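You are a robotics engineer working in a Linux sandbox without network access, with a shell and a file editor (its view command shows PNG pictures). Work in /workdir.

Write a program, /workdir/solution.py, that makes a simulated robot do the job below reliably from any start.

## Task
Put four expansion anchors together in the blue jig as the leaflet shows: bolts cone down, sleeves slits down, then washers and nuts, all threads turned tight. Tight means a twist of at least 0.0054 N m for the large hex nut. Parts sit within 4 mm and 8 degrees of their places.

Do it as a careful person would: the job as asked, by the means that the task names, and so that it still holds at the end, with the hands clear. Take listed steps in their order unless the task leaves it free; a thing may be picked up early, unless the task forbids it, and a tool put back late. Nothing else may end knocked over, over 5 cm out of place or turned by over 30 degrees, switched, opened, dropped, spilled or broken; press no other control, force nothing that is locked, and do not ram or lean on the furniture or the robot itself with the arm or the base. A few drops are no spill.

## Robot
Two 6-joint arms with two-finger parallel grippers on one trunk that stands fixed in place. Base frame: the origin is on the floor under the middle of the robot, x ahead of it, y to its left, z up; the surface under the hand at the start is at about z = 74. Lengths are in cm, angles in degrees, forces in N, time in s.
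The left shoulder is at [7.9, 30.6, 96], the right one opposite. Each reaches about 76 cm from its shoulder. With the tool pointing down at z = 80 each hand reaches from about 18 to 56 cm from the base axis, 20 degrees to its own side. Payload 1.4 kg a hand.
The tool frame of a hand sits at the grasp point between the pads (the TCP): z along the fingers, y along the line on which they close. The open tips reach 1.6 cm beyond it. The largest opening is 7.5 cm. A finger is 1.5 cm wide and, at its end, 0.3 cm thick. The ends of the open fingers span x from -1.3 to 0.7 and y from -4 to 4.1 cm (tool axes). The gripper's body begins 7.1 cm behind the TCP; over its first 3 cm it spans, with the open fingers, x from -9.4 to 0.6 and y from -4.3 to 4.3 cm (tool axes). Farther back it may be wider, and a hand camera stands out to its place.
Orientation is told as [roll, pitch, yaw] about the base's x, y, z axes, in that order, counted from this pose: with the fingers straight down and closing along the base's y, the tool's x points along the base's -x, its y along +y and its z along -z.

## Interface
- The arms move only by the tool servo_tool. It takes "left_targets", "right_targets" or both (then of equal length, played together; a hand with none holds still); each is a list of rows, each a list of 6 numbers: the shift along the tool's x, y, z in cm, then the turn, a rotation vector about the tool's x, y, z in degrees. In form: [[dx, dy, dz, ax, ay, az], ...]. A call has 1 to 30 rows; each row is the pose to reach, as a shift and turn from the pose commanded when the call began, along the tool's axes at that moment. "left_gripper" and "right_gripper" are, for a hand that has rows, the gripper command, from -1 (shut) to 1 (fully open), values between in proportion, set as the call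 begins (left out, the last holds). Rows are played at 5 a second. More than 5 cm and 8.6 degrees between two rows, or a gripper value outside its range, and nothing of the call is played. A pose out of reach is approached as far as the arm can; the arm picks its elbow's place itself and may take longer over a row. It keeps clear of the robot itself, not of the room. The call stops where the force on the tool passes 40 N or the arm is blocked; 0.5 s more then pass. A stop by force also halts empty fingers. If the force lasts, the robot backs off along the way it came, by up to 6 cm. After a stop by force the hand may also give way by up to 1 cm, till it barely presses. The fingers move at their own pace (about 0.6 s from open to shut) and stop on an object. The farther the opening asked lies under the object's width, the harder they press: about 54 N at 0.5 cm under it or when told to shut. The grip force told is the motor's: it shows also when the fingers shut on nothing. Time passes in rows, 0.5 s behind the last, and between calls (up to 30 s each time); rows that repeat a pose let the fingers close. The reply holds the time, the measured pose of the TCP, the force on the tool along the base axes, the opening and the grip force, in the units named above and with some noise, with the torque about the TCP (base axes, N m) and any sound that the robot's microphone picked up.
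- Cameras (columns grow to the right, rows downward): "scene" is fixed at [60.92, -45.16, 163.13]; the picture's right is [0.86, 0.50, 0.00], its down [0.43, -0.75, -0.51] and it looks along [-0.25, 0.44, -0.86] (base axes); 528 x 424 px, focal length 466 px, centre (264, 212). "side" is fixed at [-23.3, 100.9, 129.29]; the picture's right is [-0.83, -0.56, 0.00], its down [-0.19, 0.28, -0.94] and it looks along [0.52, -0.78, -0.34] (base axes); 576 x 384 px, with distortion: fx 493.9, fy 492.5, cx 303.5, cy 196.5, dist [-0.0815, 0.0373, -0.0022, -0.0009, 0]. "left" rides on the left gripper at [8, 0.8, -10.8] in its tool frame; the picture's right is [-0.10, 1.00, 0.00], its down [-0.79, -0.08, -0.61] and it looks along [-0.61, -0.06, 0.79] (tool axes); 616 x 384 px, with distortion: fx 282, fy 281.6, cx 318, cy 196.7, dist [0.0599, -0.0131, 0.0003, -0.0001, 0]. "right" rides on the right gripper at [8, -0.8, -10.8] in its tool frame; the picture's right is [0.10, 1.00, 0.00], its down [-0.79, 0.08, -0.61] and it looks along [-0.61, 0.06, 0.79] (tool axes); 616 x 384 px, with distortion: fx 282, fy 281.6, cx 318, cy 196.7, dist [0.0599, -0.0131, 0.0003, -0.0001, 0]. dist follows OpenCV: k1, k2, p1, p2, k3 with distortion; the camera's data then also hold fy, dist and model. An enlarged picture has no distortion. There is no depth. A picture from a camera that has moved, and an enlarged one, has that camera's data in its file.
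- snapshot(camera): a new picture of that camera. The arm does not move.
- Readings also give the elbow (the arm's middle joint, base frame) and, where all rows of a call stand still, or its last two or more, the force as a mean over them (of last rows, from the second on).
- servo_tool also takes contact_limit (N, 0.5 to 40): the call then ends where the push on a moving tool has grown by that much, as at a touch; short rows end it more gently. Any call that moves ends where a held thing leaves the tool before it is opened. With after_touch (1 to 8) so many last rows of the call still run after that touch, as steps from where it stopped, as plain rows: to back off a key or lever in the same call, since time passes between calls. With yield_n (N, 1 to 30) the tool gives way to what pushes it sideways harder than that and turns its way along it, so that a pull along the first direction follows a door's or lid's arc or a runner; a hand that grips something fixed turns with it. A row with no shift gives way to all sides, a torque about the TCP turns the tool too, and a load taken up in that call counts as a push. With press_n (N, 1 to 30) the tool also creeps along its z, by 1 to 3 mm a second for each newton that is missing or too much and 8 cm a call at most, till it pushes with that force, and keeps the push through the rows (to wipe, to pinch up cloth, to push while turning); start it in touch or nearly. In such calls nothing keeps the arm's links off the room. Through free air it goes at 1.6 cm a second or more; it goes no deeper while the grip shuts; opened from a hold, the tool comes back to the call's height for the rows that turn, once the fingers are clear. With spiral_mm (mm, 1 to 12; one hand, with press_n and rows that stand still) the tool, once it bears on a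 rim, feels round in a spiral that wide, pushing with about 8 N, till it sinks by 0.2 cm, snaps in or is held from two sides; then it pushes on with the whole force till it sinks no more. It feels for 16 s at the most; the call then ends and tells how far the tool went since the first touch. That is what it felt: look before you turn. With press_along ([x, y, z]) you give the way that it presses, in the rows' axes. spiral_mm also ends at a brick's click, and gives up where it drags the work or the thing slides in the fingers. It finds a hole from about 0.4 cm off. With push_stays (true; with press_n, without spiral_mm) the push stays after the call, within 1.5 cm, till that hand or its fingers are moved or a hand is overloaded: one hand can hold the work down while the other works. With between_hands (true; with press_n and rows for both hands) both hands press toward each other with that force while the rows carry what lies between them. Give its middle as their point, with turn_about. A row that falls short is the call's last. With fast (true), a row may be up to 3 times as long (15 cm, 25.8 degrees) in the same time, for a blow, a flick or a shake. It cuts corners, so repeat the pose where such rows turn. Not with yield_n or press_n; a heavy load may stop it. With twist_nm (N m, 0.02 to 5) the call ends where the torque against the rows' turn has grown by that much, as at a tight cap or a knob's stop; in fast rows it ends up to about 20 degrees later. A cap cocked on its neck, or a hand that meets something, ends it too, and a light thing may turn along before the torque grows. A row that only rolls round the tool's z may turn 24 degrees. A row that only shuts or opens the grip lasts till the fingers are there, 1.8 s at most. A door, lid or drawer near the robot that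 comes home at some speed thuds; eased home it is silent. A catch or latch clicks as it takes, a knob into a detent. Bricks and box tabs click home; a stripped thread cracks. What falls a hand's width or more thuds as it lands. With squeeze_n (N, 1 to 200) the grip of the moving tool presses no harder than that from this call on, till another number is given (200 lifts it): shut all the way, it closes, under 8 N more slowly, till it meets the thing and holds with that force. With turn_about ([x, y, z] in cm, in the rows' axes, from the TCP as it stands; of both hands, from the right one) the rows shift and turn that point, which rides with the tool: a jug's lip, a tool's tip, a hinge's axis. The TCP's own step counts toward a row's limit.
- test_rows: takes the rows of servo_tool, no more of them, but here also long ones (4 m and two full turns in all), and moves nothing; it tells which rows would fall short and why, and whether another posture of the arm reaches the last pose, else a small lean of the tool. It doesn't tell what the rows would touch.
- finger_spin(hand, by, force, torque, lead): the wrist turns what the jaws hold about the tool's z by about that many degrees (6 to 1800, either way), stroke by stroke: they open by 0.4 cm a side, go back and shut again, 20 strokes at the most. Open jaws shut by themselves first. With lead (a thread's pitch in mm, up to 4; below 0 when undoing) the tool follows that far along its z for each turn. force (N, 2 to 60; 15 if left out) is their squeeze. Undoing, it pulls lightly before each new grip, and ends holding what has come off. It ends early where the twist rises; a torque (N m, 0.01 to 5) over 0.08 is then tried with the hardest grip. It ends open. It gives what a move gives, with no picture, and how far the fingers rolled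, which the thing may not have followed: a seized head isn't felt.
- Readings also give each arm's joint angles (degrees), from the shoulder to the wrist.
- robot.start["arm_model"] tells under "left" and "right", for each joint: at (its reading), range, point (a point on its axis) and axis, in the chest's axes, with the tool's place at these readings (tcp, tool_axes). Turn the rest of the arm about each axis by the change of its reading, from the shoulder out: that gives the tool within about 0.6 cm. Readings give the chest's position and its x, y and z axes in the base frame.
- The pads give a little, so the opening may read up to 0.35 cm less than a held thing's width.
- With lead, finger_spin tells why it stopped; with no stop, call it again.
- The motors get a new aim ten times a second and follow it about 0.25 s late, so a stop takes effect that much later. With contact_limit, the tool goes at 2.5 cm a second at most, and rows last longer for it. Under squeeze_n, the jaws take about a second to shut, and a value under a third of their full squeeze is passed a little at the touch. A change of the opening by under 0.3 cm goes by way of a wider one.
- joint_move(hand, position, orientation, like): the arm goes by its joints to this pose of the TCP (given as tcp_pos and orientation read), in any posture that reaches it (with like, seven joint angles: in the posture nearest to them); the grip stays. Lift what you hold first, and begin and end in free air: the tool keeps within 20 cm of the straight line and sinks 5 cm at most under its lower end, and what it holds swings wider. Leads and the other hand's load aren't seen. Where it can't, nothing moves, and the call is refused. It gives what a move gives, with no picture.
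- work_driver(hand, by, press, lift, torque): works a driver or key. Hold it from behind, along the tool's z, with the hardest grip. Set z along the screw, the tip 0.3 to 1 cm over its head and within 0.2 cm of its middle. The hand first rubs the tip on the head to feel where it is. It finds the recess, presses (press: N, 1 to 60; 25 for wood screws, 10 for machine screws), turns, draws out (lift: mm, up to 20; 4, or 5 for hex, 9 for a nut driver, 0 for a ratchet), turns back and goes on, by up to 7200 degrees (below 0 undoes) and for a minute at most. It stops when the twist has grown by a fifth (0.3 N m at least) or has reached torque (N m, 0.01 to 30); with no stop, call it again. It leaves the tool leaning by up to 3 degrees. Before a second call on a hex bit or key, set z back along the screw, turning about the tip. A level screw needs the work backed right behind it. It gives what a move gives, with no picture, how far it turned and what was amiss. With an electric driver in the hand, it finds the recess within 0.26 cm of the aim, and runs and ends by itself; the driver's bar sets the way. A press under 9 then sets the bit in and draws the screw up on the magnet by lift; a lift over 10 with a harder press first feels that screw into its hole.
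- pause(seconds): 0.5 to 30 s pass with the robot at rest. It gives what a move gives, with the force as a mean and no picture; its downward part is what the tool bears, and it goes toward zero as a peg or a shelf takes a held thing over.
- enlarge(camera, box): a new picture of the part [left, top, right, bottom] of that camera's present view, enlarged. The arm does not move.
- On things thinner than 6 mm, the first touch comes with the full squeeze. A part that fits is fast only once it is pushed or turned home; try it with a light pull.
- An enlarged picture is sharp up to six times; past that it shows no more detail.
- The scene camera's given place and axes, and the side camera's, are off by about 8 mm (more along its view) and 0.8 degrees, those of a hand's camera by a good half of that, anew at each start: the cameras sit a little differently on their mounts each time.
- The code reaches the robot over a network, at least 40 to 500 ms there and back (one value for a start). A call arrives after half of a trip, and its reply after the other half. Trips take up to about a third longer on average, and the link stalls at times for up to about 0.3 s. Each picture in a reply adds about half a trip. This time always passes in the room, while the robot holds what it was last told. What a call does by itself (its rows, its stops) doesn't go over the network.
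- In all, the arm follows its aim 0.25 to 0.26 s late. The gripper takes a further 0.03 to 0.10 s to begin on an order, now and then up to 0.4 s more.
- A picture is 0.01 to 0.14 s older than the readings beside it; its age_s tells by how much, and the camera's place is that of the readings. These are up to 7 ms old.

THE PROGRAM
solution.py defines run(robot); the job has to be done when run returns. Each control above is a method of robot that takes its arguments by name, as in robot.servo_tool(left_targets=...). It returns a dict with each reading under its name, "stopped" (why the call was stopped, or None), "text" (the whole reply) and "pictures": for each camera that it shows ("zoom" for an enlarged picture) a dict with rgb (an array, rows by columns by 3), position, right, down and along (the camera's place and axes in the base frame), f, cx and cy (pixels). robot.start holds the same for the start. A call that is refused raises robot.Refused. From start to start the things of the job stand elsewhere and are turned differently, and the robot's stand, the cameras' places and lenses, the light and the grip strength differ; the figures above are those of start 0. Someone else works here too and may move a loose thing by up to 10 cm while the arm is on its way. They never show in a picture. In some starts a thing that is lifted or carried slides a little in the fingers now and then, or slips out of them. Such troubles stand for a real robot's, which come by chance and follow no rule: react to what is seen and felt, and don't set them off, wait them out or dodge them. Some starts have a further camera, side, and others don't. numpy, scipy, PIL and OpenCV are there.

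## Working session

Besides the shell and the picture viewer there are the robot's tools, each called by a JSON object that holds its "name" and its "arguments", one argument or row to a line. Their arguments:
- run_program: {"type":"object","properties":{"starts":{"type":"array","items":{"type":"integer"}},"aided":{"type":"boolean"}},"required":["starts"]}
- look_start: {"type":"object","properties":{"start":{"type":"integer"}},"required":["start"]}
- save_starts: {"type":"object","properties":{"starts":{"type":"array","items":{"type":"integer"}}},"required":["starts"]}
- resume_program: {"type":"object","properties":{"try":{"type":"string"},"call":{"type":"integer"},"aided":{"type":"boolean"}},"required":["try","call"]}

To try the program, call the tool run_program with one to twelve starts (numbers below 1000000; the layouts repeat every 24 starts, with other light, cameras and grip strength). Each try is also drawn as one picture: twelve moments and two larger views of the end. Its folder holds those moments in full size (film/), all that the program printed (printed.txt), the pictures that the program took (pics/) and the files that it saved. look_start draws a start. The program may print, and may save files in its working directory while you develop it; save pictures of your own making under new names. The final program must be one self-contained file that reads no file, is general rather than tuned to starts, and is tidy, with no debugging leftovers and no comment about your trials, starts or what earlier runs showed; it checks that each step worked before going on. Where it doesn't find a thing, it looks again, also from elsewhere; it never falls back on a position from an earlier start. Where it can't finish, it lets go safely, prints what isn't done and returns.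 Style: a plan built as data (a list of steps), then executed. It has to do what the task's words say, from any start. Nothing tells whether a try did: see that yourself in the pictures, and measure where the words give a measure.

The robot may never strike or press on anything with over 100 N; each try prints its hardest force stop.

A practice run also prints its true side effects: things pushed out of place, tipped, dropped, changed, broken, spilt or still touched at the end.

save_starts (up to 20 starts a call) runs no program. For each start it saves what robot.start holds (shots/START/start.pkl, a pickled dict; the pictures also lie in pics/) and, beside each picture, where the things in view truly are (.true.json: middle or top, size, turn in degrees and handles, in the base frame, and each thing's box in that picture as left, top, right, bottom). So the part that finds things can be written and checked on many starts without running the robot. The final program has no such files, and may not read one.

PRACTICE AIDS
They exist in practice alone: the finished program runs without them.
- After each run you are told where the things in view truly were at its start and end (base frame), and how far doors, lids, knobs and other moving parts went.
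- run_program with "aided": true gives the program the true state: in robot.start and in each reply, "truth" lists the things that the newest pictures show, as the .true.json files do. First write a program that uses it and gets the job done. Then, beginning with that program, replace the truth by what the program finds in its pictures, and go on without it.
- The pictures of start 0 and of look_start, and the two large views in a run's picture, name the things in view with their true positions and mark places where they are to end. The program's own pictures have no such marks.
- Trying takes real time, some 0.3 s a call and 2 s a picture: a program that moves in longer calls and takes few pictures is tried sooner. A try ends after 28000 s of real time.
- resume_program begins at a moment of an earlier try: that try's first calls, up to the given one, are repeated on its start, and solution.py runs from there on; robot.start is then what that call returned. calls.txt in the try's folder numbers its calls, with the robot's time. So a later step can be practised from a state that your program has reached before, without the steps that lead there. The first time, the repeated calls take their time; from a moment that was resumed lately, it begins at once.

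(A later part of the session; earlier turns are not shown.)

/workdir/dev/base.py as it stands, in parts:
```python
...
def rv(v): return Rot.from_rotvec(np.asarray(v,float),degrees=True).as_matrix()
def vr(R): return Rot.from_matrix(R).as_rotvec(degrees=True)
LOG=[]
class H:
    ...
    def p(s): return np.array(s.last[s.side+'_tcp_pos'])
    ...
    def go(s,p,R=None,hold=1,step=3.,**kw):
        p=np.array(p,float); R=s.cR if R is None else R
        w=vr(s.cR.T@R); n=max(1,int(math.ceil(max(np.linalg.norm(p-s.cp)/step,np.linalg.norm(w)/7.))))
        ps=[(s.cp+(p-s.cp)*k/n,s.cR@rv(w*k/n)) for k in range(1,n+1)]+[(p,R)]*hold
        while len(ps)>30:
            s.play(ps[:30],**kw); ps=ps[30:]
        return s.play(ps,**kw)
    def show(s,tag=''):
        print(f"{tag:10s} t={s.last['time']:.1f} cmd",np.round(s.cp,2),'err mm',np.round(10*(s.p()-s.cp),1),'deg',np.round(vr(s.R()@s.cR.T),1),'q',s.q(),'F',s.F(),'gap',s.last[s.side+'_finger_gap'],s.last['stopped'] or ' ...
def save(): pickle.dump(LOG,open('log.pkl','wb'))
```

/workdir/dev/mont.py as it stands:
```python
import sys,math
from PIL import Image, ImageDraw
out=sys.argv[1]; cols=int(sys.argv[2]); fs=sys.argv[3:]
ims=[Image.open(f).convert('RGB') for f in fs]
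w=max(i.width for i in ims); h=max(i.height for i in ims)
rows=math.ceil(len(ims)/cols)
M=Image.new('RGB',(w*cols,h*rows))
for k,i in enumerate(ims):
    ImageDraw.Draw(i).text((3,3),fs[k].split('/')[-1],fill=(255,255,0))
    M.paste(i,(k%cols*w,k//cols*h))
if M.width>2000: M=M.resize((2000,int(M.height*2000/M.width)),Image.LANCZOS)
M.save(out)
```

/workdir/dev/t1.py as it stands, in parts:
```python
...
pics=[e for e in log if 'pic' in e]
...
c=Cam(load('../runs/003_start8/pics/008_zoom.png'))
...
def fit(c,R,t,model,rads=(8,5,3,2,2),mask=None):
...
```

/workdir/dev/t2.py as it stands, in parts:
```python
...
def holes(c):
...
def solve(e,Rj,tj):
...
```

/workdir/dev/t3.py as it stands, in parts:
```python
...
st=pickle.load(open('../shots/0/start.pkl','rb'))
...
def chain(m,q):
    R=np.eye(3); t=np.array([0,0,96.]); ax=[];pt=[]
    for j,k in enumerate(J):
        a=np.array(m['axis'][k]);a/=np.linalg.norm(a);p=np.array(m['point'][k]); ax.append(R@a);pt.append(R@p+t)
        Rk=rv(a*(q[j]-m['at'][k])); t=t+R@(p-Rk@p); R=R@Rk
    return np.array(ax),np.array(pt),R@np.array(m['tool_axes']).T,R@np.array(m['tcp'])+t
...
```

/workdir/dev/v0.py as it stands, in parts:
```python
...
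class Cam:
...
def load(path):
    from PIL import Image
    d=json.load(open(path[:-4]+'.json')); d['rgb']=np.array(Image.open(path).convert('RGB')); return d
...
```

View /workdir/dev/m.png

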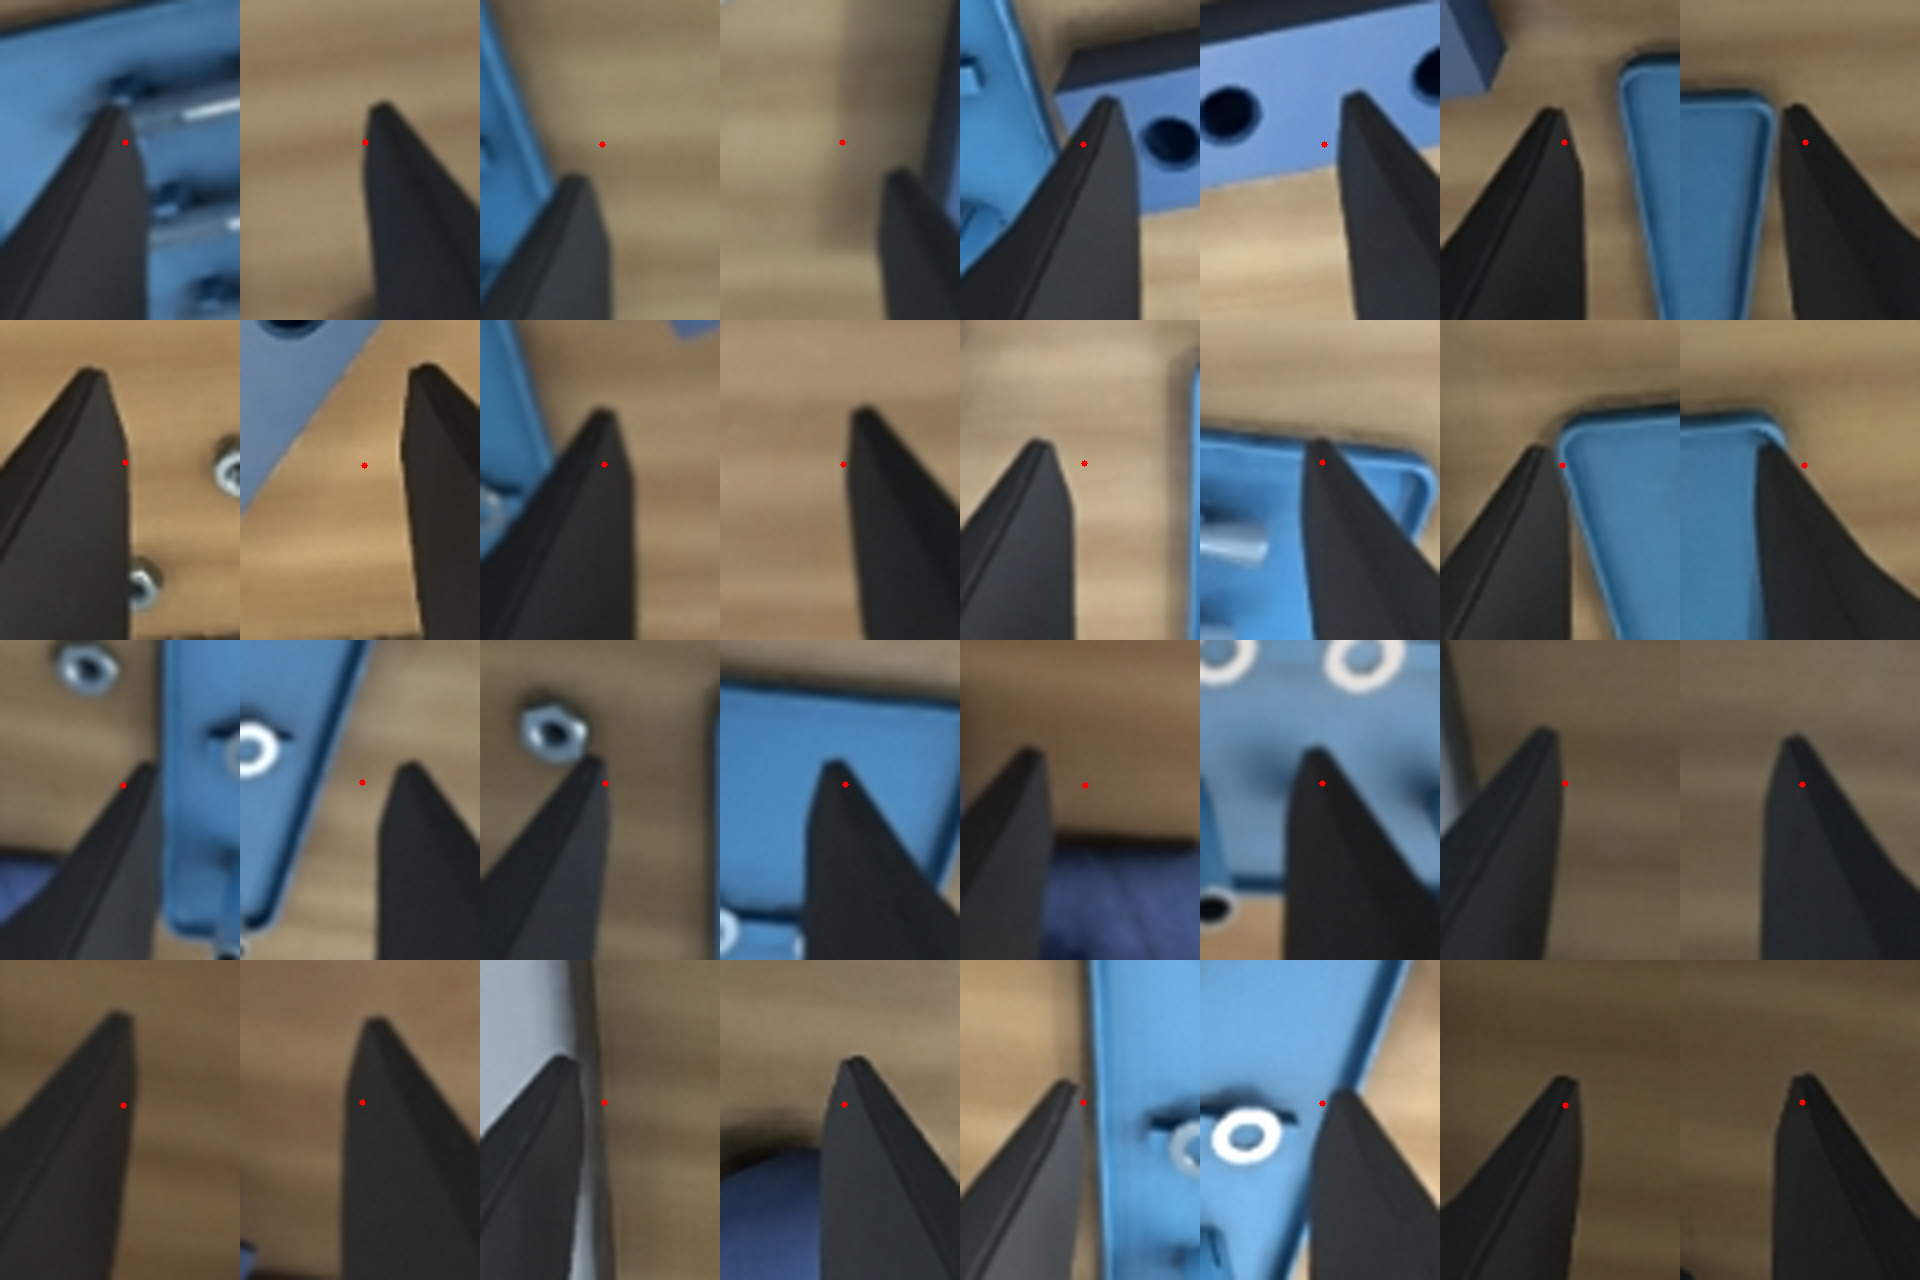

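```bash
cd /workdir/dev; python3 - <<'E'
from t3 import *
R0=np.diag([-1.,1,-1])
for side in('left','right'):
  out=[]
  for s in range(24):
    d=pickle.load(open(f'../shots/{s}/start.pkl','rb')); c=Cam(d['pictures'][side])
    R=Rot.from_euler('xyz',d[side+'_orientation'],degrees=True).as_matrix()@R0; t=np.array(d[side+'_tcp_pos'])
    out.append(np.r_[R.T@(c.p-t),vr(R.T@c.R)])
  print(side,np.mean(out,0).round(3).tolist(),np.std(out,0).round(3).tolist())
  m=st['arm_model'][side]; o=[]
  for e in log:
    if 'cp' in e and e['side']==side:
        r=e['r']; ax,pt,R,t=chain(m,np.array(r[side+'_joint angles'])[J]); o.append(np.r_[t-r[side+'_tcp_pos'],vr(R@(Rot.from_euler('xyz',r[side+'_orientation'],degrees=True).as_matrix()@R0).T)])
  print('fk err',np.abs(o).max(0))
  ax,pt,R,t=chain(m,np.array(m['at'])[J]); print((pt[5]-t)@R, np.linalg.norm(np.diff(pt,axis=0),axis=1))
E
```

```text
left 0 cost 88.0 dq [ 1.58  0.21 -0.21  0.66  3.36 -2.37] cam [ 0.02  0.04  0.1  -0.09  0.07 -0.01] jig [-0.48  0.05 -0.74] k [0. 0. 0. 0. 0. 0.] base [0. 0. 0. 0. 0. 0.]
   rms deg,mm [0.73 0.21 0.19 1.12 0.69 1.29]
left 1 cost 83.8 dq [ 1.31  0.03 -4.18  1.28  3.24 -2.53] cam [-0.03  0.08  0.14 -0.13 -0.1   0.18] jig [-0.27  0.05 -0.65] k [ 0.    0.05  0.53  0.17  0.01 -0.  ] base [0. 0. 0. 0. 0. 0.]
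   rms deg,mm [0.82 0.21 0.19 1.14 0.69 1.24]
left 2 cost 53.0 dq [ 1.   -1.01 -0.46  0.92  3.15 -2.03] cam [-0.1   0.07  0.13 -0.09 -0.03  0.08] jig [-0.    0.   -0.01] k [ 0.    0.15  0.12  0.71  0.04 -0.  ] base [ 0.08 -0.85 -0.11  0.71 -0.66 -0.02]
   rms deg,mm [0.48 0.22 0.19 0.86 0.45 1.09]
[[ 0.09  0.39  0.08  1.16 -0.26 -0.26]
 [ 0.08 -0.12 -0.02  0.55  0.74 -0.36]
 [-0.27  0.07 -0.12 -0.07  0.55  0.03]
 [-0.08 -0.05 -0.05  0.03  0.95  0.29]
 [-0.9  -0.08  0.11 -1.43 -0.42 -0.24]
 [ 0.55  0.09  0.31 -0.35 -0.36  1.32]
 [ 0.09 -0.11  0.   -0.68 -0.22  3.01]
 [ 0.31  0.38 -0.05  0.57 -0.41 -1.06]
 [ 0.26  0.05 -0.04  0.46 -0.51 -0.55]
 [ 0.05 -0.03 -0.1  -0.21  0.1   0.58]
 [-0.16 -0.03 -0.12 -0.38  0.21 -0.52]
 [ 0.   -0.17  0.51 -1.23  0.06  1.51]
 [-1.33  0.45 -0.2   1.94 -0.24 -1.03]
 [ 0.04 -0.28  0.15  0.19  0.4   0.33]]
right 0 cost 43.7 dq [ 0.64  0.11  0.74 -0.72  0.74 -2.2 ] cam [ 0.1   0.01  0.07 -0.45 -0.07 -0.29] jig [0.01 0.01 0.04] k [0. 0. 0. 0. 0. 0.] base [0. 0. 0. 0. 0. 0.]
   rms deg,mm [1.07 0.17 0.47 2.16 0.65 1.48]
right 1 cost 42.1 dq [ 0.55 -0.68  1.07 -0.84  0.62 -2.32] cam [ 0.15  0.02  0.06 -0.44 -0.18 -0.11] jig [0.   0.   0.09] k [ 0.    0.05 -0.05  0.5   0.05 -0.  ] base [0. 0. 0. 0. 0. 0.]
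   rms deg,mm [1.02 0.16 0.45 2.05 0.71 1.24]
right 2 cost 35.1 dq [ 0.05  1.03  0.02 -0.39 -0.82 -2.33] cam [ 0.3   0.04  0.09 -0.52 -0.2   0.05] jig [ 0.    0.   -0.02] k [-0.    0.03 -0.05  0.51 -0.1  -0.  ] base [-0.32 -1.78  0.   -0.15 -0.3  -0.06]
   rms deg,mm [0.89 0.21 0.19 1.71 0.78 1.12]
[[-2.11  0.08  0.14 -0.18  1.34 -1.12]
 [ 0.14 -0.2  -0.16  0.06 -0.58  1.09]
 [-0.27  0.03  0.2   0.75  0.62 -0.82]
 [ 0.36 -0.41 -0.28  0.17 -0.28  0.06]
 [ 0.29  0.09 -0.14 -4.12 -0.98  2.11]
 [-0.04  0.17  0.18  0.02  0.2  -0.13]]
left [7.984, 0.784, -10.698, -28.419, -31.356, 91.764] [0.046, 0.046, 0.021, 0.061, 0.061, 0.056]
fk err [0.07 0.06 0.06 0.12 0.11 0.11]
[ -4.39  -0.   -13.11] [ 4.55 26.4  25.22  8.4   5.3 ]
right [7.981, -0.793, -10.737, -30.555, -27.713, 81.089] [0.066, 0.045, 0.039, 0.066, 0.072, 0.059]
fk err [0.04 0.05 0.04 0.08 0.1  0.1 ]
[ -4.4   0.  -13.1] [ 4.55 26.4  25.22  8.39  5.29]
```

```bash
cd /workdir/dev; python3 - <<'E'
from t1 import *
R0=np.diag([-1.,1,-1])
np.set_printoptions(precision=3)
for e in pics[::2]:
    side=e['side']; d=e['r']; c=Cam(e['pic'])
    R=Rot.from_euler('xyz',d[side+'_orientation'],degrees=True).as_matrix()@R0; t=np.array(d[side+'_tcp_pos'])
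    print(side,R.T@(c.p-t),vr(R.T@c.R),e['pic']['age_s'])
E
```

```text
left [  7.997   0.763 -10.686] [-28.402 -31.395  91.861] 0.044
left [  7.998   0.835 -10.707] [-28.421 -31.438  91.722] 0.043
left [  8.041   0.836 -10.695] [-28.45  -31.444  91.753] 0.046
left [  7.932   0.8   -10.713] [-28.359 -31.325  91.735] 0.034
left [  8.049   0.842 -10.712] [-28.456 -31.399  91.653] 0.041
left [  8.028   0.823 -10.685] [-28.455 -31.388  91.673] 0.019
left [  7.915   0.865 -10.717] [-28.373 -31.424  91.619] 0.03
left [  7.986   0.803 -10.716] [-28.462 -31.368  91.682] 0.045
left [  7.986   0.803 -10.716] [-28.463 -31.37   91.683] 0.03
left [  7.948   0.835 -10.635] [-28.271 -31.257  91.77 ] 0.021
left [  7.897   0.733 -10.701] [-28.43  -31.249  91.747] 0.018
right [  7.996  -0.675 -10.763] [-30.527 -27.694  81.124] 0.037
right [  8.064  -0.776 -10.767] [-30.515 -27.656  81.136] 0.054
right [  8.069  -0.798 -10.767] [-30.481 -27.738  81.025] 0.045
right [  8.049  -0.845 -10.758] [-30.562 -27.72   81.005] 0.047
right [  8.047  -0.81  -10.798] [-30.527 -27.722  80.986] 0.037
right [  8.056  -0.806 -10.761] [-30.527 -27.666  81.047] 0.021
right [  8.063  -0.787 -10.745] [-30.536 -27.73   81.074] 0.044
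right [  8.053  -0.778 -10.719] [-30.533 -27.691  81.059] 0.044
```

```bash
cd /workdir; cat dev/base.py > solution.py; cat >> solution.py <<'E'
def look(h,cam=None,box=None):
    cam=cam or h.side
    r=h.r.snapshot(camera=cam) if box is None else h.r.enlarge(camera=cam,box=[int(b) for b in box])
    LOG.append(dict(side=h.side,cam=cam,pic=list(r['pictures'].values())[0],r=h.last,cmd=(h.cp.copy(),h.cR.copy())))
def run(robot):
    L=H(robot,'left'); Rr=H(robot,'right')
    L.go([36,8,92],rv([0,0,-76])@R0); L.go([37.5,9.5,84.5]); look(L)
    steps=[(0,0,-.1)]*8+[(.1,0,0)]*6+[(-.1,0,0)]*6+[(0,.1,0)]*6+[(0,-.1,0)]*6+[(0,0,-.2)]*5+[(0,0,.2)]*4+[(0,0,0)]*2
    for d in steps:
        L.go(L.cp+d,hold=1); look(L)
    # finger profile seen by the other hand
    L.go([34,6,88],rv([0,0,0])@R0,grip=-1)
    Rt=rv([0,0,80])@rv([0,-35,0])@R0
    d=Rt@np.array([-np.sin(np.radians(28)),0,np.cos(np.radians(28))])
    cam=np.array([34,6,87])-24*d
    Rr.go(cam-Rt@np.array([8,0,-10.8]),Rt); Rr.show(); look(Rr); look(Rr,box=[250,100,400,194])
    L.go(L.cp,grip=1,hold=3); look(Rr,box=[250,100,400,194])
    L.go(L.cp,rv([0,0,-80])@R0,grip=-.5); look(Rr,box=[250,100,400,194])
    save()
E
```

```text
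(no output)
```

{"name": "run_program", "arguments": {
  "starts": [0]
}}

```text
start 0: the program ran to its end; ended at 86 s after 97 calls; force stops 0; side effects: none; picture: runs/006_start0/film.png
truly, at the start (base frame, cm): blue anchor jig middle [38.5, 7.4, 75.7], turned 14.0 degrees; large cone bolt middle [40.1, 31.3, 76.0], turned 4.0 degrees; long slit sleeve middle [51.8, -16.1, 77.7], turned -90.0 degrees; large washer middle [45.8, -16.1, 75.4], turned -90.0 degrees; large cone bolt middle [44.6, 31.6, 76.0], turned -176.0 degrees; long slit sleeve middle [51.8, -20.7, 77.7], turned -70.0 degrees; large washer middle [45.8, -20.7, 75.4], turned -90.0 degrees; large cone bolt middle [48.9, 31.9, 76.0], turned 4.0 degrees; long slit sleeve middle [51.8, -25.3, 77.7], turned -50.0 degrees; large washer middle [45.8, -25.3, 75.4], turned -90.0 degrees; large cone bolt middle [53.3, 32.2, 76.0], turned 4.0 degrees; long slit sleeve middle [51.8, -29.9, 77.7], turned -30.0 degrees; large washer middle [45.8, -29.9, 75.4], turned -90.0 degrees; large hex nut middle [43.3, -36.4, 74.5], turned -78.0 degrees; large hex nut middle [35.8, -8.5, 74.5], turned 117.0 degrees; large hex nut middle [34.5, -28.7, 74.5], turned -110.0 degrees
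truly, at the end (base frame, cm): blue anchor jig middle [38.5, 7.4, 75.7], turned 14.0 degrees; large cone bolt middle [40.1, 31.3, 76.0], turned 4.0 degrees; long slit sleeve middle [51.8, -16.1, 77.7], turned -90.0 degrees; large washer middle [45.8, -16.1, 75.4], turned -90.0 degrees; large cone bolt middle [44.6, 31.6, 76.0], turned -176.0 degrees; long slit sleeve middle [51.8, -20.7, 77.7], turned -70.0 degrees; large washer middle [45.8, -20.7, 75.4], turned -90.0 degrees; large cone bolt middle [48.9, 31.9, 76.0], turned 4.0 degrees; long slit sleeve middle [51.8, -25.3, 77.7], turned -50.0 degrees; large washer middle [45.8, -25.3, 75.4], turned -90.0 degrees; large cone bolt middle [53.3, 32.2, 76.0], turned 4.0 degrees; long slit sleeve middle [51.8, -29.9, 77.7], turned -30.0 degrees; large washer middle [45.8, -29.9, 75.4], turned -90.0 degrees; large hex nut middle [43.3, -36.4, 74.5], turned -78.0 degrees; large hex nut middle [35.8, -8.5, 74.5], turned 117.0 degrees; large hex nut middle [34.5, -28.7, 74.5], turned -110.0 degrees
           t=80.3 cmd [32.5  -2.51 93.64] err mm [-0.2 -0.1  1.6] deg [ 0.1 -0.  -0.4] q [ 40.4   7.1   0.  109.9  34.5  68.7 -33.7] F [-0.4 -0.7  1. ] gap 7.49
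```

```bash
cd /workdir/dev; cat > t6.py <<'E'
from t2 import *
R0=np.diag([-1.,1,-1])
log=pickle.load(open('../runs/006_start0/log.pkl','rb')); pics=[e for e in log if 'pic' in e and e['side']=='left']
Rj=rv([0,0,14]); tj=np.array([38.5,7.4,77.4])
c=Cam(pics[0]['pic']); print(holes(c))
c0=c; mask=ndi.binary_dilation(ndi.binary_opening((c.img.max(2)<75)&(c.img[...,2]<1.3*c.img[...,0]+4),iterations=2),iterations=5)
s=solve(pics[0],Rj,tj); print(s['err'])
Rc,pc=s['Rc'],s['pc']; rows=[]
X=np.array([37.5,7.2,77.4])
Tct=None
for e in pics:
    c=Cam(e['pic']); Rr,pr=c.R.copy(),c.p.copy(); c.R,c.p=Rc,pc
    R,t,err,u=fit(c,Rj,tj,jig2,rads=(8,5,3,2,2),mask=mask)
    Rc=Rj@R.T@c.R; pc=Rj@R.T@(c.p-t)+tj
    d=e['r']; Rt=Rot.from_euler('xyz',d['left_orientation'],degrees=True).as_matrix()@R0; tt=np.array(d['left_tcp_pos'])
    if Tct is None: Tct=Rr.T@(tt-pr)
    rows.append(np.r_[pc+Rc@Tct,pr+Rr@Tct,tt,e['cmd'][0]])
A=np.array(rows); A=10*(A-A[0])
np.set_printoptions(precision=1)
for a in A: print('cmd',a[9:],'true-cmd',a[:3]-a[9:],'cam-true',a[3:6]-a[:3],'tcp-true',a[6:9]-a[:3])
print((A[:,3:6]-A[:,:3]).std(0).round(2).tolist(),(A[:,6:9]-A[:,:3]).std(0).round(2).tolist())
E
python3 t6.py; P=../runs/006_start0/pics; python3 mont.py m.png 2 $P/*_zoom.png $(ls $P/*_left.png | tail -1)
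```

```text
[[457.14 131.3 ]
 [363.26 146.54]
 [274.09 160.37]
 [187.06 173.75]]
0.2452927385925785
cmd [0. 0. 0.] true-cmd [0. 0. 0.] cam-true [0. 0. 0.] tcp-true [0. 0. 0.]
cmd [ 0.  0. -1.] true-cmd [-0.1  0.2  0.3] cam-true [-0.1 -0.3  0.4] tcp-true [0.1 0.1 0.1]
cmd [ 0.  0. -2.] true-cmd [ 0.4  0.4 -0.2] cam-true [-0.3 -0.2  0.2] tcp-true [-0.2 -0.2  0.3]
cmd [ 0.  0. -3.] true-cmd [-0.3  0.9 -0.7] cam-true [-0.1 -0.4  0.3] tcp-true [ 0.4 -0.1  0.3]
cmd [ 0.  0. -4.] true-cmd [-0.1  0.9 -0.6] cam-true [-0.5 -0.8  0.3] tcp-true [-0.  -0.3  0. ]
cmd [ 0.  0. -5.] true-cmd [ 0.3  0.4 -0.3] cam-true [-0.5 -0.7  0.2] tcp-true [-0.2 -0.4  0.1]
cmd [ 0.  0. -6.] true-cmd [ 0.5  0.3 -1. ] cam-true [-0.1 -0.6  0.3] tcp-true [ 0.  -0.2  0.2]
cmd [ 0.  0. -7.] true-cmd [ 0.5  0.4 -0. ] cam-true [-0.1 -0.7  0.3] tcp-true [-0.1 -0.3  0.1]
cmd [ 0.  0. -8.] true-cmd [ 1.   0.1 -0.5] cam-true [-0.3 -0.7  0.2] tcp-true [ 0.  -0.5 -0. ]
cmd [ 1.  0. -8.] true-cmd [-0.1  0.1 -0.5] cam-true [-0.3 -0.6  0.2] tcp-true [ 0.1 -0.4  0.1]
cmd [ 2.  0. -8.] true-cmd [-0.9  0.3 -0.6] cam-true [-0.2 -0.3  0.3] tcp-true [ 0.  0. -0.]
cmd [ 3.  0. -8.] true-cmd [-0.9  0.5 -1.8] cam-true [-0.6 -0.3  0.4] tcp-true [-0.2  0.   0. ]
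cmd [ 4.  0. -8.] true-cmd [-0.8  0.6 -1.9] cam-true [-0.3 -0.3  0.5] tcp-true [-0.1  0.2  0.1]
cmd [ 5.  0. -8.] true-cmd [-1.4  0.3 -1.9] cam-true [-0.2 -0.3  0.5] tcp-true [-0.1  0.1  0.2]
cmd [ 6.  0. -8.] true-cmd [-0.5 -0.1 -2. ] cam-true [-0.7 -0.1  0.5] tcp-true [-0.2  0.1  0.2]
cmd [ 5.  0. -8.] true-cmd [ 0.5 -0.2 -2. ] cam-true [-0.6 -0.2  0.5] tcp-true [-0.1  0.2  0.3]
cmd [ 4.  0. -8.] true-cmd [ 0.8  0.5 -2.5] cam-true [-0.5 -0.7  0.4] tcp-true [-0.2 -0.1  0.2]
cmd [ 3.  0. -8.] true-cmd [ 1.2  1.  -3. ] cam-true [-0.6 -0.9  0.4] tcp-true [-0.3 -0.7  0.1]
cmd [ 2.  0. -8.] true-cmd [ 0.3  2.4 -4.4] cam-true [-0.9 -1.1  0.4] tcp-true [-0.5 -0.9  0.2]
cmd [ 1.  0. -8.] true-cmd [ 0.1  3.4 -5.8] cam-true [-1.2 -1.7  0.5] tcp-true [-0.9 -1.4  0.4]
cmd [ 0.  0. -8.] true-cmd [ 0.   4.2 -5.6] cam-true [-1.3 -1.8  0.6] tcp-true [-1.  -1.4  0.5]
cmd [ 0.  1. -8.] true-cmd [-0.   3.1 -5.5] cam-true [-1.2 -1.5  0.5] tcp-true [-0.9 -1.   0.5]
cmd [ 0.  2. -8.] true-cmd [-0.5  2.5 -5.6] cam-true [-0.6 -1.1  0.5] tcp-true [-0.5 -0.7  0.4]
cmd [ 0.  3. -8.] true-cmd [-1.2  2.1 -5. ] cam-true [-0.5 -0.8  0.6] tcp-true [-0.1 -0.1  0.2]
cmd [ 0.  4. -8.] true-cmd [-1.7  1.6 -4.6] cam-true [-0.5 -0.7  0.6] tcp-true [-0.  -0.1  0.1]
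cmd [ 0.  5. -8.] true-cmd [-2.1  1.9 -4. ] cam-true [-0.4 -0.4  0.3] tcp-true [-0.3 -0.6 -0.1]
cmd [ 0.  6. -8.] true-cmd [-2.  2. -5.] cam-true [-0.2 -0.3  0.5] tcp-true [0.2 0.1 0.4]
cmd [ 0.  5. -8.] true-cmd [-1.8  2.9 -4.7] cam-true [-0.4 -0.6  0.4] tcp-true [-0.1 -0.2  0.2]
cmd [ 0.  4. -8.] true-cmd [-1.   3.2 -4.1] cam-true [-1.  -1.   0.4] tcp-true [-0.6 -0.7 -0.2]
cmd [ 0.  3. -8.] true-cmd [-0.6  3.9 -3.9] cam-true [-0.9 -1.5  0.4] tcp-true [-0.8 -1.3 -0.1]
cmd [ 0.  2. -8.] true-cmd [ 1.7  2.4 -1.4] cam-true [-1.2 -1.2  0.3] tcp-true [-0.9 -1.1 -0.1]
cmd [ 0.  1. -8.] true-cmd [ 1.6  3.5 -1.4] cam-true [-1.3 -1.4  0.3] tcp-true [-1.1 -1.3 -0. ]
cmd [ 0.  0. -8.] true-cmd [ 1.1  3.  -1.3] cam-true [-1.2 -1.8  0.4] tcp-true [-1.  -1.2  0.3]
cmd [  0.   0. -10.] true-cmd [ 1.   3.  -0.1] cam-true [-1.1 -1.7  0.2] tcp-true [-0.8 -1.5  0.1]
cmd [  0.   0. -12.] true-cmd [1.5 2.7 0.4] cam-true [-1.4 -1.7  0.2] tcp-true [-1.1 -1.4 -0.1]
cmd [  0.   0. -14.] true-cmd [ 1.7  2.2 -0.4] cam-true [-1.2 -1.9  0.2] tcp-true [-1.  -1.3 -0.2]
cmd [  0.   0. -16.] true-cmd [ 1.2  2.8 -1.3] cam-true [-1.2 -1.8  0.2] tcp-true [-0.7 -1.5 -0. ]
cmd [  0.   0. -18.] true-cmd [ 1.5  2.5 -0.1] cam-true [-1.  -1.8  0.2] tcp-true [-0.4 -0.9 -0.1]
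cmd [  0.   0. -16.] true-cmd [ 1.5  2.5 -2.1] cam-true [-1.1 -1.7  0.4] tcp-true [-0.9 -1.3  0.2]
cmd [  0.   0. -14.] true-cmd [ 1.1  2.7 -3.3] cam-true [-1.4 -1.9  0.5] tcp-true [-1.1 -1.3  0.2]
cmd [  0.   0. -12.] true-cmd [ 0.8  3.  -4.7] cam-true [-1.1 -1.3  0.5] tcp-true [-1.  -1.3  0.3]
cmd [  0.   0. -10.] true-cmd [ 0.2  3.5 -6.2] cam-true [-1.6 -1.5  0.6] tcp-true [-1.3 -1.5  0.3]
cmd [  0.   0. -10.] true-cmd [ 0.1  3.3 -6.2] cam-true [-1.5 -1.3  0.6] tcp-true [-1.2 -1.3  0.3]
cmd [  0.   0. -10.] true-cmd [ 0.3  3.2 -6.1] cam-true [-1.5 -1.2  0.6] tcp-true [-1.4 -1.3  0.2]
[0.46, 0.59, 0.15] [0.47, 0.58, 0.17]
```

View /workdir/dev/m.png

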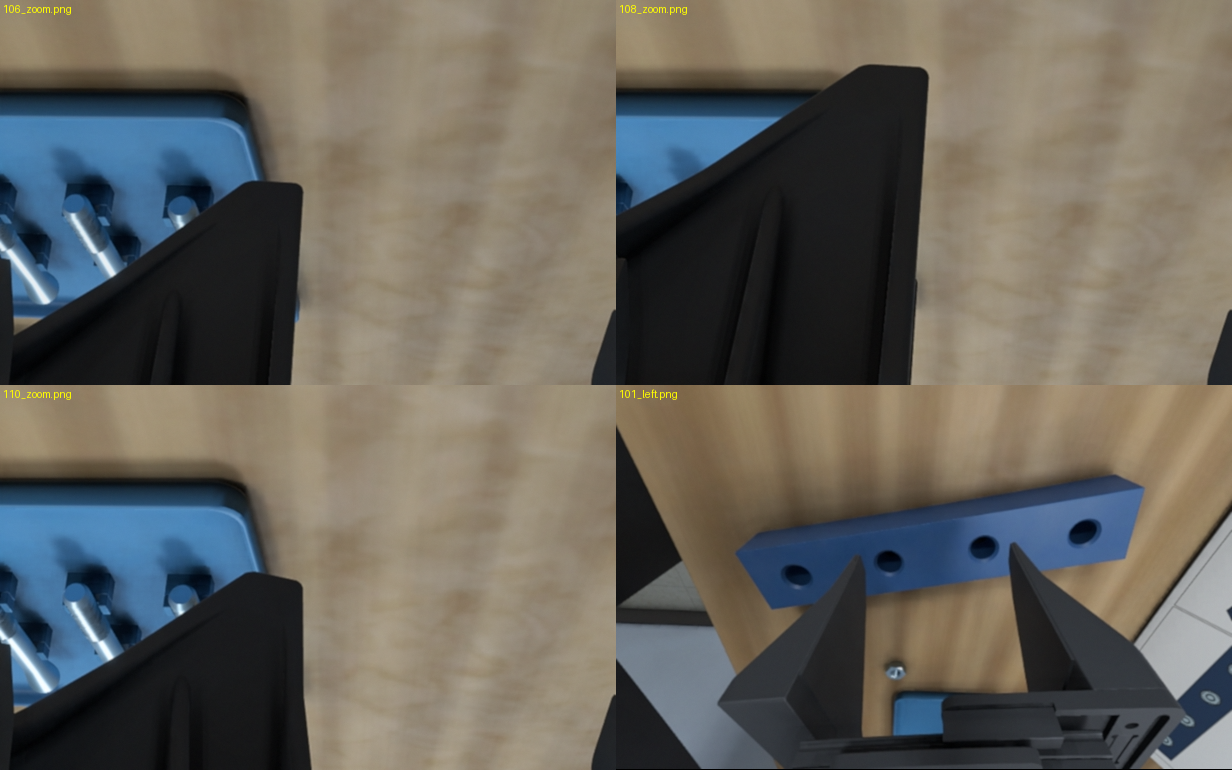

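```bash
cd /workdir/dev; mkdir -p src; cat > src/a_geom.py <<'E'
import itertools
import math

import cv2
import numpy as np
from scipy import ndimage as ndi
from scipy.optimize import least_squares
from scipy.spatial.transform import Rotation

# ---------------------------------------------------------------- sizes (cm)

TABLE = 74.0
JIG_LENGTH, JIG_WIDTH, JIG_HEIGHT = 26.0, 5.0, 3.4
JIG_TOP = TABLE + JIG_HEIGHT
HOLES = (-9.9, -3.3, 3.3, 9.9)
TIP = 1.6                       # the finger tips lie this far beyond the TCP
FULL_GAP = 7.5

X, Y, Z = np.eye(3)
DOWN = np.diag([-1.0, 1.0, -1.0])


class Trouble(Exception):
    """A step did not work."""


# ------------------------------------------------------------------ geometry

def rot(v):
    """Rotation matrix of a rotation vector in degrees."""
    return cv2.Rodrigues(np.radians(np.asarray(v, float)))[0]


def unrot(R):
    return Rotation.from_matrix(R).as_rotvec(degrees=True)


def frame(R=None, p=(0, 0, 0)):
    T = np.eye(4)
    T[:3, 3] = p
    if R is not None:
        T[:3, :3] = R
    return T


def inv(T):
    return frame(T[:3, :3].T, -T[:3, :3].T @ T[:3, 3])


def apply(T, points):
    return np.asarray(points, float) @ T[:3, :3].T + T[:3, 3]


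def shifted(T, d):
    return frame(T[:3, :3], T[:3, 3] + d)


def nudge(x):
    """Pose of six numbers: a rotation vector, then a shift."""
    return frame(rot(x[:3]), x[3:6])


def unnudge(T):
    return np.r_[unrot(T[:3, :3]), T[:3, 3]]


def norm(v):
    return float(np.linalg.norm(v))


def unit(v):
    return v / np.linalg.norm(v, axis=-1, keepdims=True)


def bearing(v):
    return math.degrees(math.atan2(v[1], v[0]))


def level(degrees):
    """Horizontal unit vector with that bearing."""
    return rot(Z * degrees) @ X


def wrap(angle, period=360.0):
    return (angle + period / 2) % period - period / 2


def attitude(heading, lean=0.0):
    """Tool axes: the camera faces `heading`, the fingers lean that way from straight down."""
    return rot(Z * heading) @ rot(-Y * lean) @ DOWN


def between(A, B, share):
    turn = unrot(A[:3, :3].T @ B[:3, :3])
    return frame(A[:3, :3] @ rot(turn * share), A[:3, 3] + (B[:3, 3] - A[:3, 3]) * share)


def apart(A, B):
    """Distance and angle between two poses."""
    return norm(A[:3, 3] - B[:3, 3]), norm(unrot(A[:3, :3].T @ B[:3, :3]))

E
cat > src/b_view.py <<'E'

# ------------------------------------------------------------------ pictures

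class View:
    """A picture, with the pose of its camera and a mask of what the gripper hides."""

    def __init__(self, picture):
        self.rgb = np.asarray(picture["rgb"])
        axes = np.array([picture["right"], picture["down"], picture["along"]], float).T
        self.told = frame(Rotation.from_matrix(axes).as_matrix(), picture["position"])
        self.pose = self.told
        self.focal = np.array([picture["f"], picture.get("fy", picture["f"])], float)
        self.centre = np.array([picture["cx"], picture["cy"]], float) - 0.5
        self.dist = np.array(picture.get("dist", np.zeros(5)), float)
        self.image = cv2.GaussianBlur(self.rgb.astype(np.float32), (0, 0), 0.8)
        self.size = np.array(self.rgb.shape[1::-1])
        self.hidden = np.zeros(self.rgb.shape[:2], np.uint8)

    @property
    def eye(self):
        return self.pose[:3, 3]

    def _lens(self, xy):
        k1, k2, p1, p2, k3 = self.dist
        a, b = xy[..., :1], xy[..., 1:]
        r2 = np.minimum(a * a + b * b, 2.5)
        skew = np.concatenate([2 * p1 * a * b + p2 * (r2 + 2 * a * a),
                               p1 * (r2 + 2 * b * b) + 2 * p2 * a * b], -1)
        return (xy * (1 + r2 * (k1 + r2 * (k2 + r2 * k3))) + skew) * self.focal + self.centre

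    def project(self, points):
        local = apply(inv(self.pose), points)
        return self._lens(local[..., :2] / np.maximum(local[..., 2:], 0.5))

    def ray(self, pixels):
        pixels = np.asarray(pixels, float)
        xy = (pixels - self.centre) / self.focal
        for _ in range(6):
            xy = xy + (pixels - self._lens(xy)) / self.focal
        return unit(np.concatenate([xy, np.ones_like(xy[..., :1])], -1)) @ self.pose[:3, :3].T

    def on_level(self, pixels, z):
        ray = self.ray(pixels)
        return self.eye + ray * (z - self.eye[2]) / np.minimum(ray[..., 2:], -1e-3)

    def scale(self, point):
        """Pixels per cm at a point."""
        return self.focal[0] / max(apply(inv(self.pose), point)[2], 1.0)

    def sample(self, pixels, image=None):
        """Interpolated values at a two-dimensional array of pixels."""
        image = self.image if image is None else image
        return cv2.remap(image, pixels.astype(np.float32), None, cv2.INTER_LINEAR,
                         borderMode=cv2.BORDER_REPLICATE)

    def shows(self, pixels, margin=3):
        inside = ((pixels >= margin) & (pixels < self.size - margin)).all(-1)
        at = np.clip(pixels, 0, self.size - 1).astype(int)
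        return inside & (self.hidden[at[..., 1], at[..., 0]] == 0)

    def hide(self, points, margin=0.0):
        """Masks the convex hull of some points, grown by a margin in cm."""
        hull = cv2.convexHull(np.clip(self.project(points), -9000, 9000).astype(np.int32))
        cv2.fillConvexPoly(self.hidden, hull, 1)
        grow = int(2 * margin * self.scale(np.mean(points, 0)))
        if grow:
            cv2.polylines(self.hidden, [hull], True, 1, grow)


def segment(a, b, count):
    """Points on a straight edge, each with the edge's direction."""
    a, b = np.array(a, float), np.array(b, float)
    share = (np.arange(count)[:, None] + 0.5) / count
    return np.hstack([a + (b - a) * share, np.tile(unit(b - a), (count, 1))])


def ring(radius, z, count, x=0.0):
    angle = np.arange(count) * 2 * np.pi / count
    c, s, o = np.cos(angle), np.sin(angle), np.zeros(count)
    return np.stack([x + radius * c, radius * s, z + o, -s, c, o], 1)


def outline(view, shape, T):
    """The visible edge points of a shape at pose T: own coordinates, pixels and normals."""
    edges = shape(apply(inv(T), view.eye))
    points = edges[:, :3]
    pixels = view.project(apply(T, points))
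    along = view.project(apply(T, points + 0.01 * edges[:, 3:])) - pixels
    normals = unit(along[:, ::-1] * [1, -1] + 1e-9)
    seen = view.shows(pixels)
    return points[seen], pixels[seen], normals[seen]


def nearest_edges(view, pixels, normals, reach):
    """Offset along each normal to the best colour edge, and that edge's strength."""
    steps = np.arange(-reach - 1, reach + 1.01, 0.5)
    colours = view.sample(pixels[:, None] + normals[:, None] * steps[:, None])
    slope = np.linalg.norm(colours[:, 2:] - colours[:, :-2], axis=-1)
    steps = steps[2:-2]
    before, here, after = slope[:, :-2], slope[:, 1:-1], slope[:, 2:]
    peak = (here >= before) & (here >= after)
    best = np.argmax(peak * np.sqrt(here) * (1 - 0.6 * (steps / reach) ** 2), 1)
    row = np.arange(len(pixels))
    a, b, c = before[row, best], here[row, best], after[row, best]
    fine = np.clip(0.5 * (a - c) / np.minimum(a - 2 * b + c, -1e-6), -0.5, 0.5)
    return steps[best] + 0.5 * fine, b * peak[row, best]


class Fit:
    """A shape laid onto the edges in pictures.

    `spread` is the doubt in the guess: three turns, then three shifts, in the shape's own
    axes, or a 6 x 6 root of their covariance. `score` is the share of the outline that lies on
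    an edge, `count` the number of outline points in view.
    """

    def __init__(self, views, shape, guess, spread, reaches=(6, 4, 3, 2, 2), noise=1.0):
        views = views if isinstance(views, list) else [views]
        root = np.diag(spread) if np.ndim(spread) == 1 else np.asarray(spread)
        weights = np.zeros(root.shape[1])
        self.pose, self.score, self.count = guess, 0.0, 0
        self.covariance = root @ root.T
        for reach in reaches:
            rows, misses, strengths = [], [], []
            for view in views:
                points, pixels, normals = outline(view, shape, self.pose)
                if len(points) < 4:
                    continue
                offsets, strength = nearest_edges(view, pixels, normals, reach)
                moved = [view.project(apply(guess @ nudge(root @ (weights + 0.01 * e)), points))
                         for e in np.eye(len(weights))]
                rows.append(np.stack([((m - pixels) * normals).sum(1) / 0.01 for m in moved], 1))
                misses.append(offsets)
                strengths.append(strength)
            if not rows:
                return
            J, miss, strength = np.vstack(rows), np.concatenate(misses), np.concatenate(strengths)
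            trust = np.clip((strength - 1.5) / 6, 0, 1) / noise ** 2
            step = np.zeros(len(weights))
            for width in reach * np.array([1.0, 0.5, 0.3, 0.2, 0.2]):
                w = trust / (1 + ((miss - J @ step) / width) ** 2) ** 2
                normal = J.T @ (J * w[:, None]) + np.eye(len(weights))
                step = np.linalg.solve(normal, J.T @ (w * miss) - weights)
            weights = weights + step
            self.pose = guess @ nudge(root @ weights)
            self.covariance = root @ np.linalg.inv(normal) @ root.T
            self.score = float(np.mean((abs(miss - J @ step) < 0.9) & (strength > 3)))
            self.count = len(miss)

    @property
    def place(self):
        return self.pose[:3, 3]


def sweep(view, shape, poses, reach):
    """Slides each pose's outline over the picture by up to `reach` cm; gives the best match."""
    dx = cv2.Sobel(view.image, cv2.CV_32F, 1, 0) / 8
    dy = cv2.Sobel(view.image, cv2.CV_32F, 0, 1) / 8
    span = int(reach * view.scale(poses[0][:3, 3])) + 1
    maps = []
    for angle in np.arange(12) * np.pi / 12:
        across = np.linalg.norm(dx * np.cos(angle) + dy * np.sin(angle), axis=-1)
        along = np.linalg.norm(dy * np.cos(angle) - dx * np.sin(angle), axis=-1)
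        edge = np.maximum(across - along, 0) / (across + 4)
        edge[view.hidden > 0] = 0.15
        maps.append(np.pad(cv2.GaussianBlur(edge, (0, 0), 0.8), span))
    best, side = (0.0, poses[0]), 2 * span + 1
    for T in poses:
        points, pixels, normals = outline(view, shape, T)
        if len(points) < 8:
            continue
        bins = np.round(np.arctan2(normals[:, 1], normals[:, 0]) / np.pi * 12).astype(int) % 12
        total = sum(maps[k][y:y + side, x:x + side]
                    for k, (x, y) in zip(bins, np.round(pixels).astype(int))) / len(points)
        if total.max() > best[0]:
            shift = np.array(np.unravel_index(total.argmax(), total.shape))[::-1] - span
            place = T[:3, 3]
            ray = view.ray(view.project(place) + shift)
            axis = view.pose[:3, 2]
            best = (float(total.max()),
                    frame(T[:3, :3], view.eye + ray * ((place - view.eye) @ axis) / (ray @ axis)))
    return best

E
cat > fing.py <<'E'
import sys; exec(open('src/a_geom.py').read()); exec(open('src/b_view.py').read())
import pickle
np.set_printoptions(suppress=True,precision=3,linewidth=170)
MOUNT={'left':nudge(np.array([-28.42,-31.36,91.76,7.984,0.784,-10.70])),'right':nudge(np.array([-30.555,-27.713,81.09,7.984,-0.79,-10.737]))}
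def fshape(G,gap):
    xn,zt,t0,t1,z1,t2,xf,sl,xs=G
    def shape(eye):
        out=[]
        for s in(-1,1):
            P=lambda x,t,z:[x,s*(gap/2+t),z]
            out+= [segment(P(xn,.05,zt),P(xn,t0-.08,zt),4),segment(P(xn,t0+.05,zt-.2),P(xn,t1,z1+.1),14),segment(P(xn+xs*.1,t1+.05,z1-.2),P(xn+xs*3,t2,z1-3),14)]
            if s*eye[1]<gap/2-.1: out+=[segment(P(xn-.3,0,zt),P(xf+.2,0,zt),6),segment(P(xf-.3*sl,0,zt-.3),P(xf-3*sl,0,zt-3),14)]
        return np.vstack(out)
    return shape
G=np.array([.65,1.6,.3,.75,-.4,2.6,-.6,1.43,0])
def draw(v,shape,T,z=1):
    im=cv2.resize(v.rgb,None,fx=z,fy=z,interpolation=cv2.INTER_CUBIC)
    for p in outline(v,shape,T)[1]: cv2.circle(im,tuple(np.round((p+.5)*z-.5).astype(int)),1,(255,255,0),-1)
    return im
if __name__=='__main__':
    log=pickle.load(open('../runs/005_start0/log.pkl','rb')); zs=[e for e in log if 'pic' in e and 'dist' not in e['pic']]
    ims=[]
    for e in [zs[1]]+zs[-3:]:
        v=View(e['pic']); v.pose=MOUNT[e['side']]; sh=fshape(G,e['r'][e['side']+'_finger_gap'])
        sc,T=sweep(v,sh,[np.eye(4)],1.0); f=Fit(v,sh,T,[.4,.4,.4,.3,.3,.3]); print(e['r'][e['side']+'_finger_gap'],sc,unnudge(f.pose),f.score)
        ims.append(draw(v,sh,f.pose)[:384])
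    cv2.imwrite('m.png',np.vstack([np.hstack(ims[:2]),np.hstack(ims[2:])])[...,::-1])
E
python3 fing.py
```

```text
7.51 0.3968513194611217 [-0.177  0.016  0.25  -0.076  0.054 -0.08 ] 0.391304347826087
3.79 0.3384887604665762 [ 0.04   0.021 -0.006 -0.35   0.413 -0.192] 0.2857142857142857
1.88 0.3423554262043174 [ 0.151  0.056 -0.057 -0.353  0.417 -0.248] 0.22077922077922077
0.01 0.28975932229858037 [ 0.002 -0.008 -0.001 -0.709  0.488 -0.511] 0.18666666666666668
```

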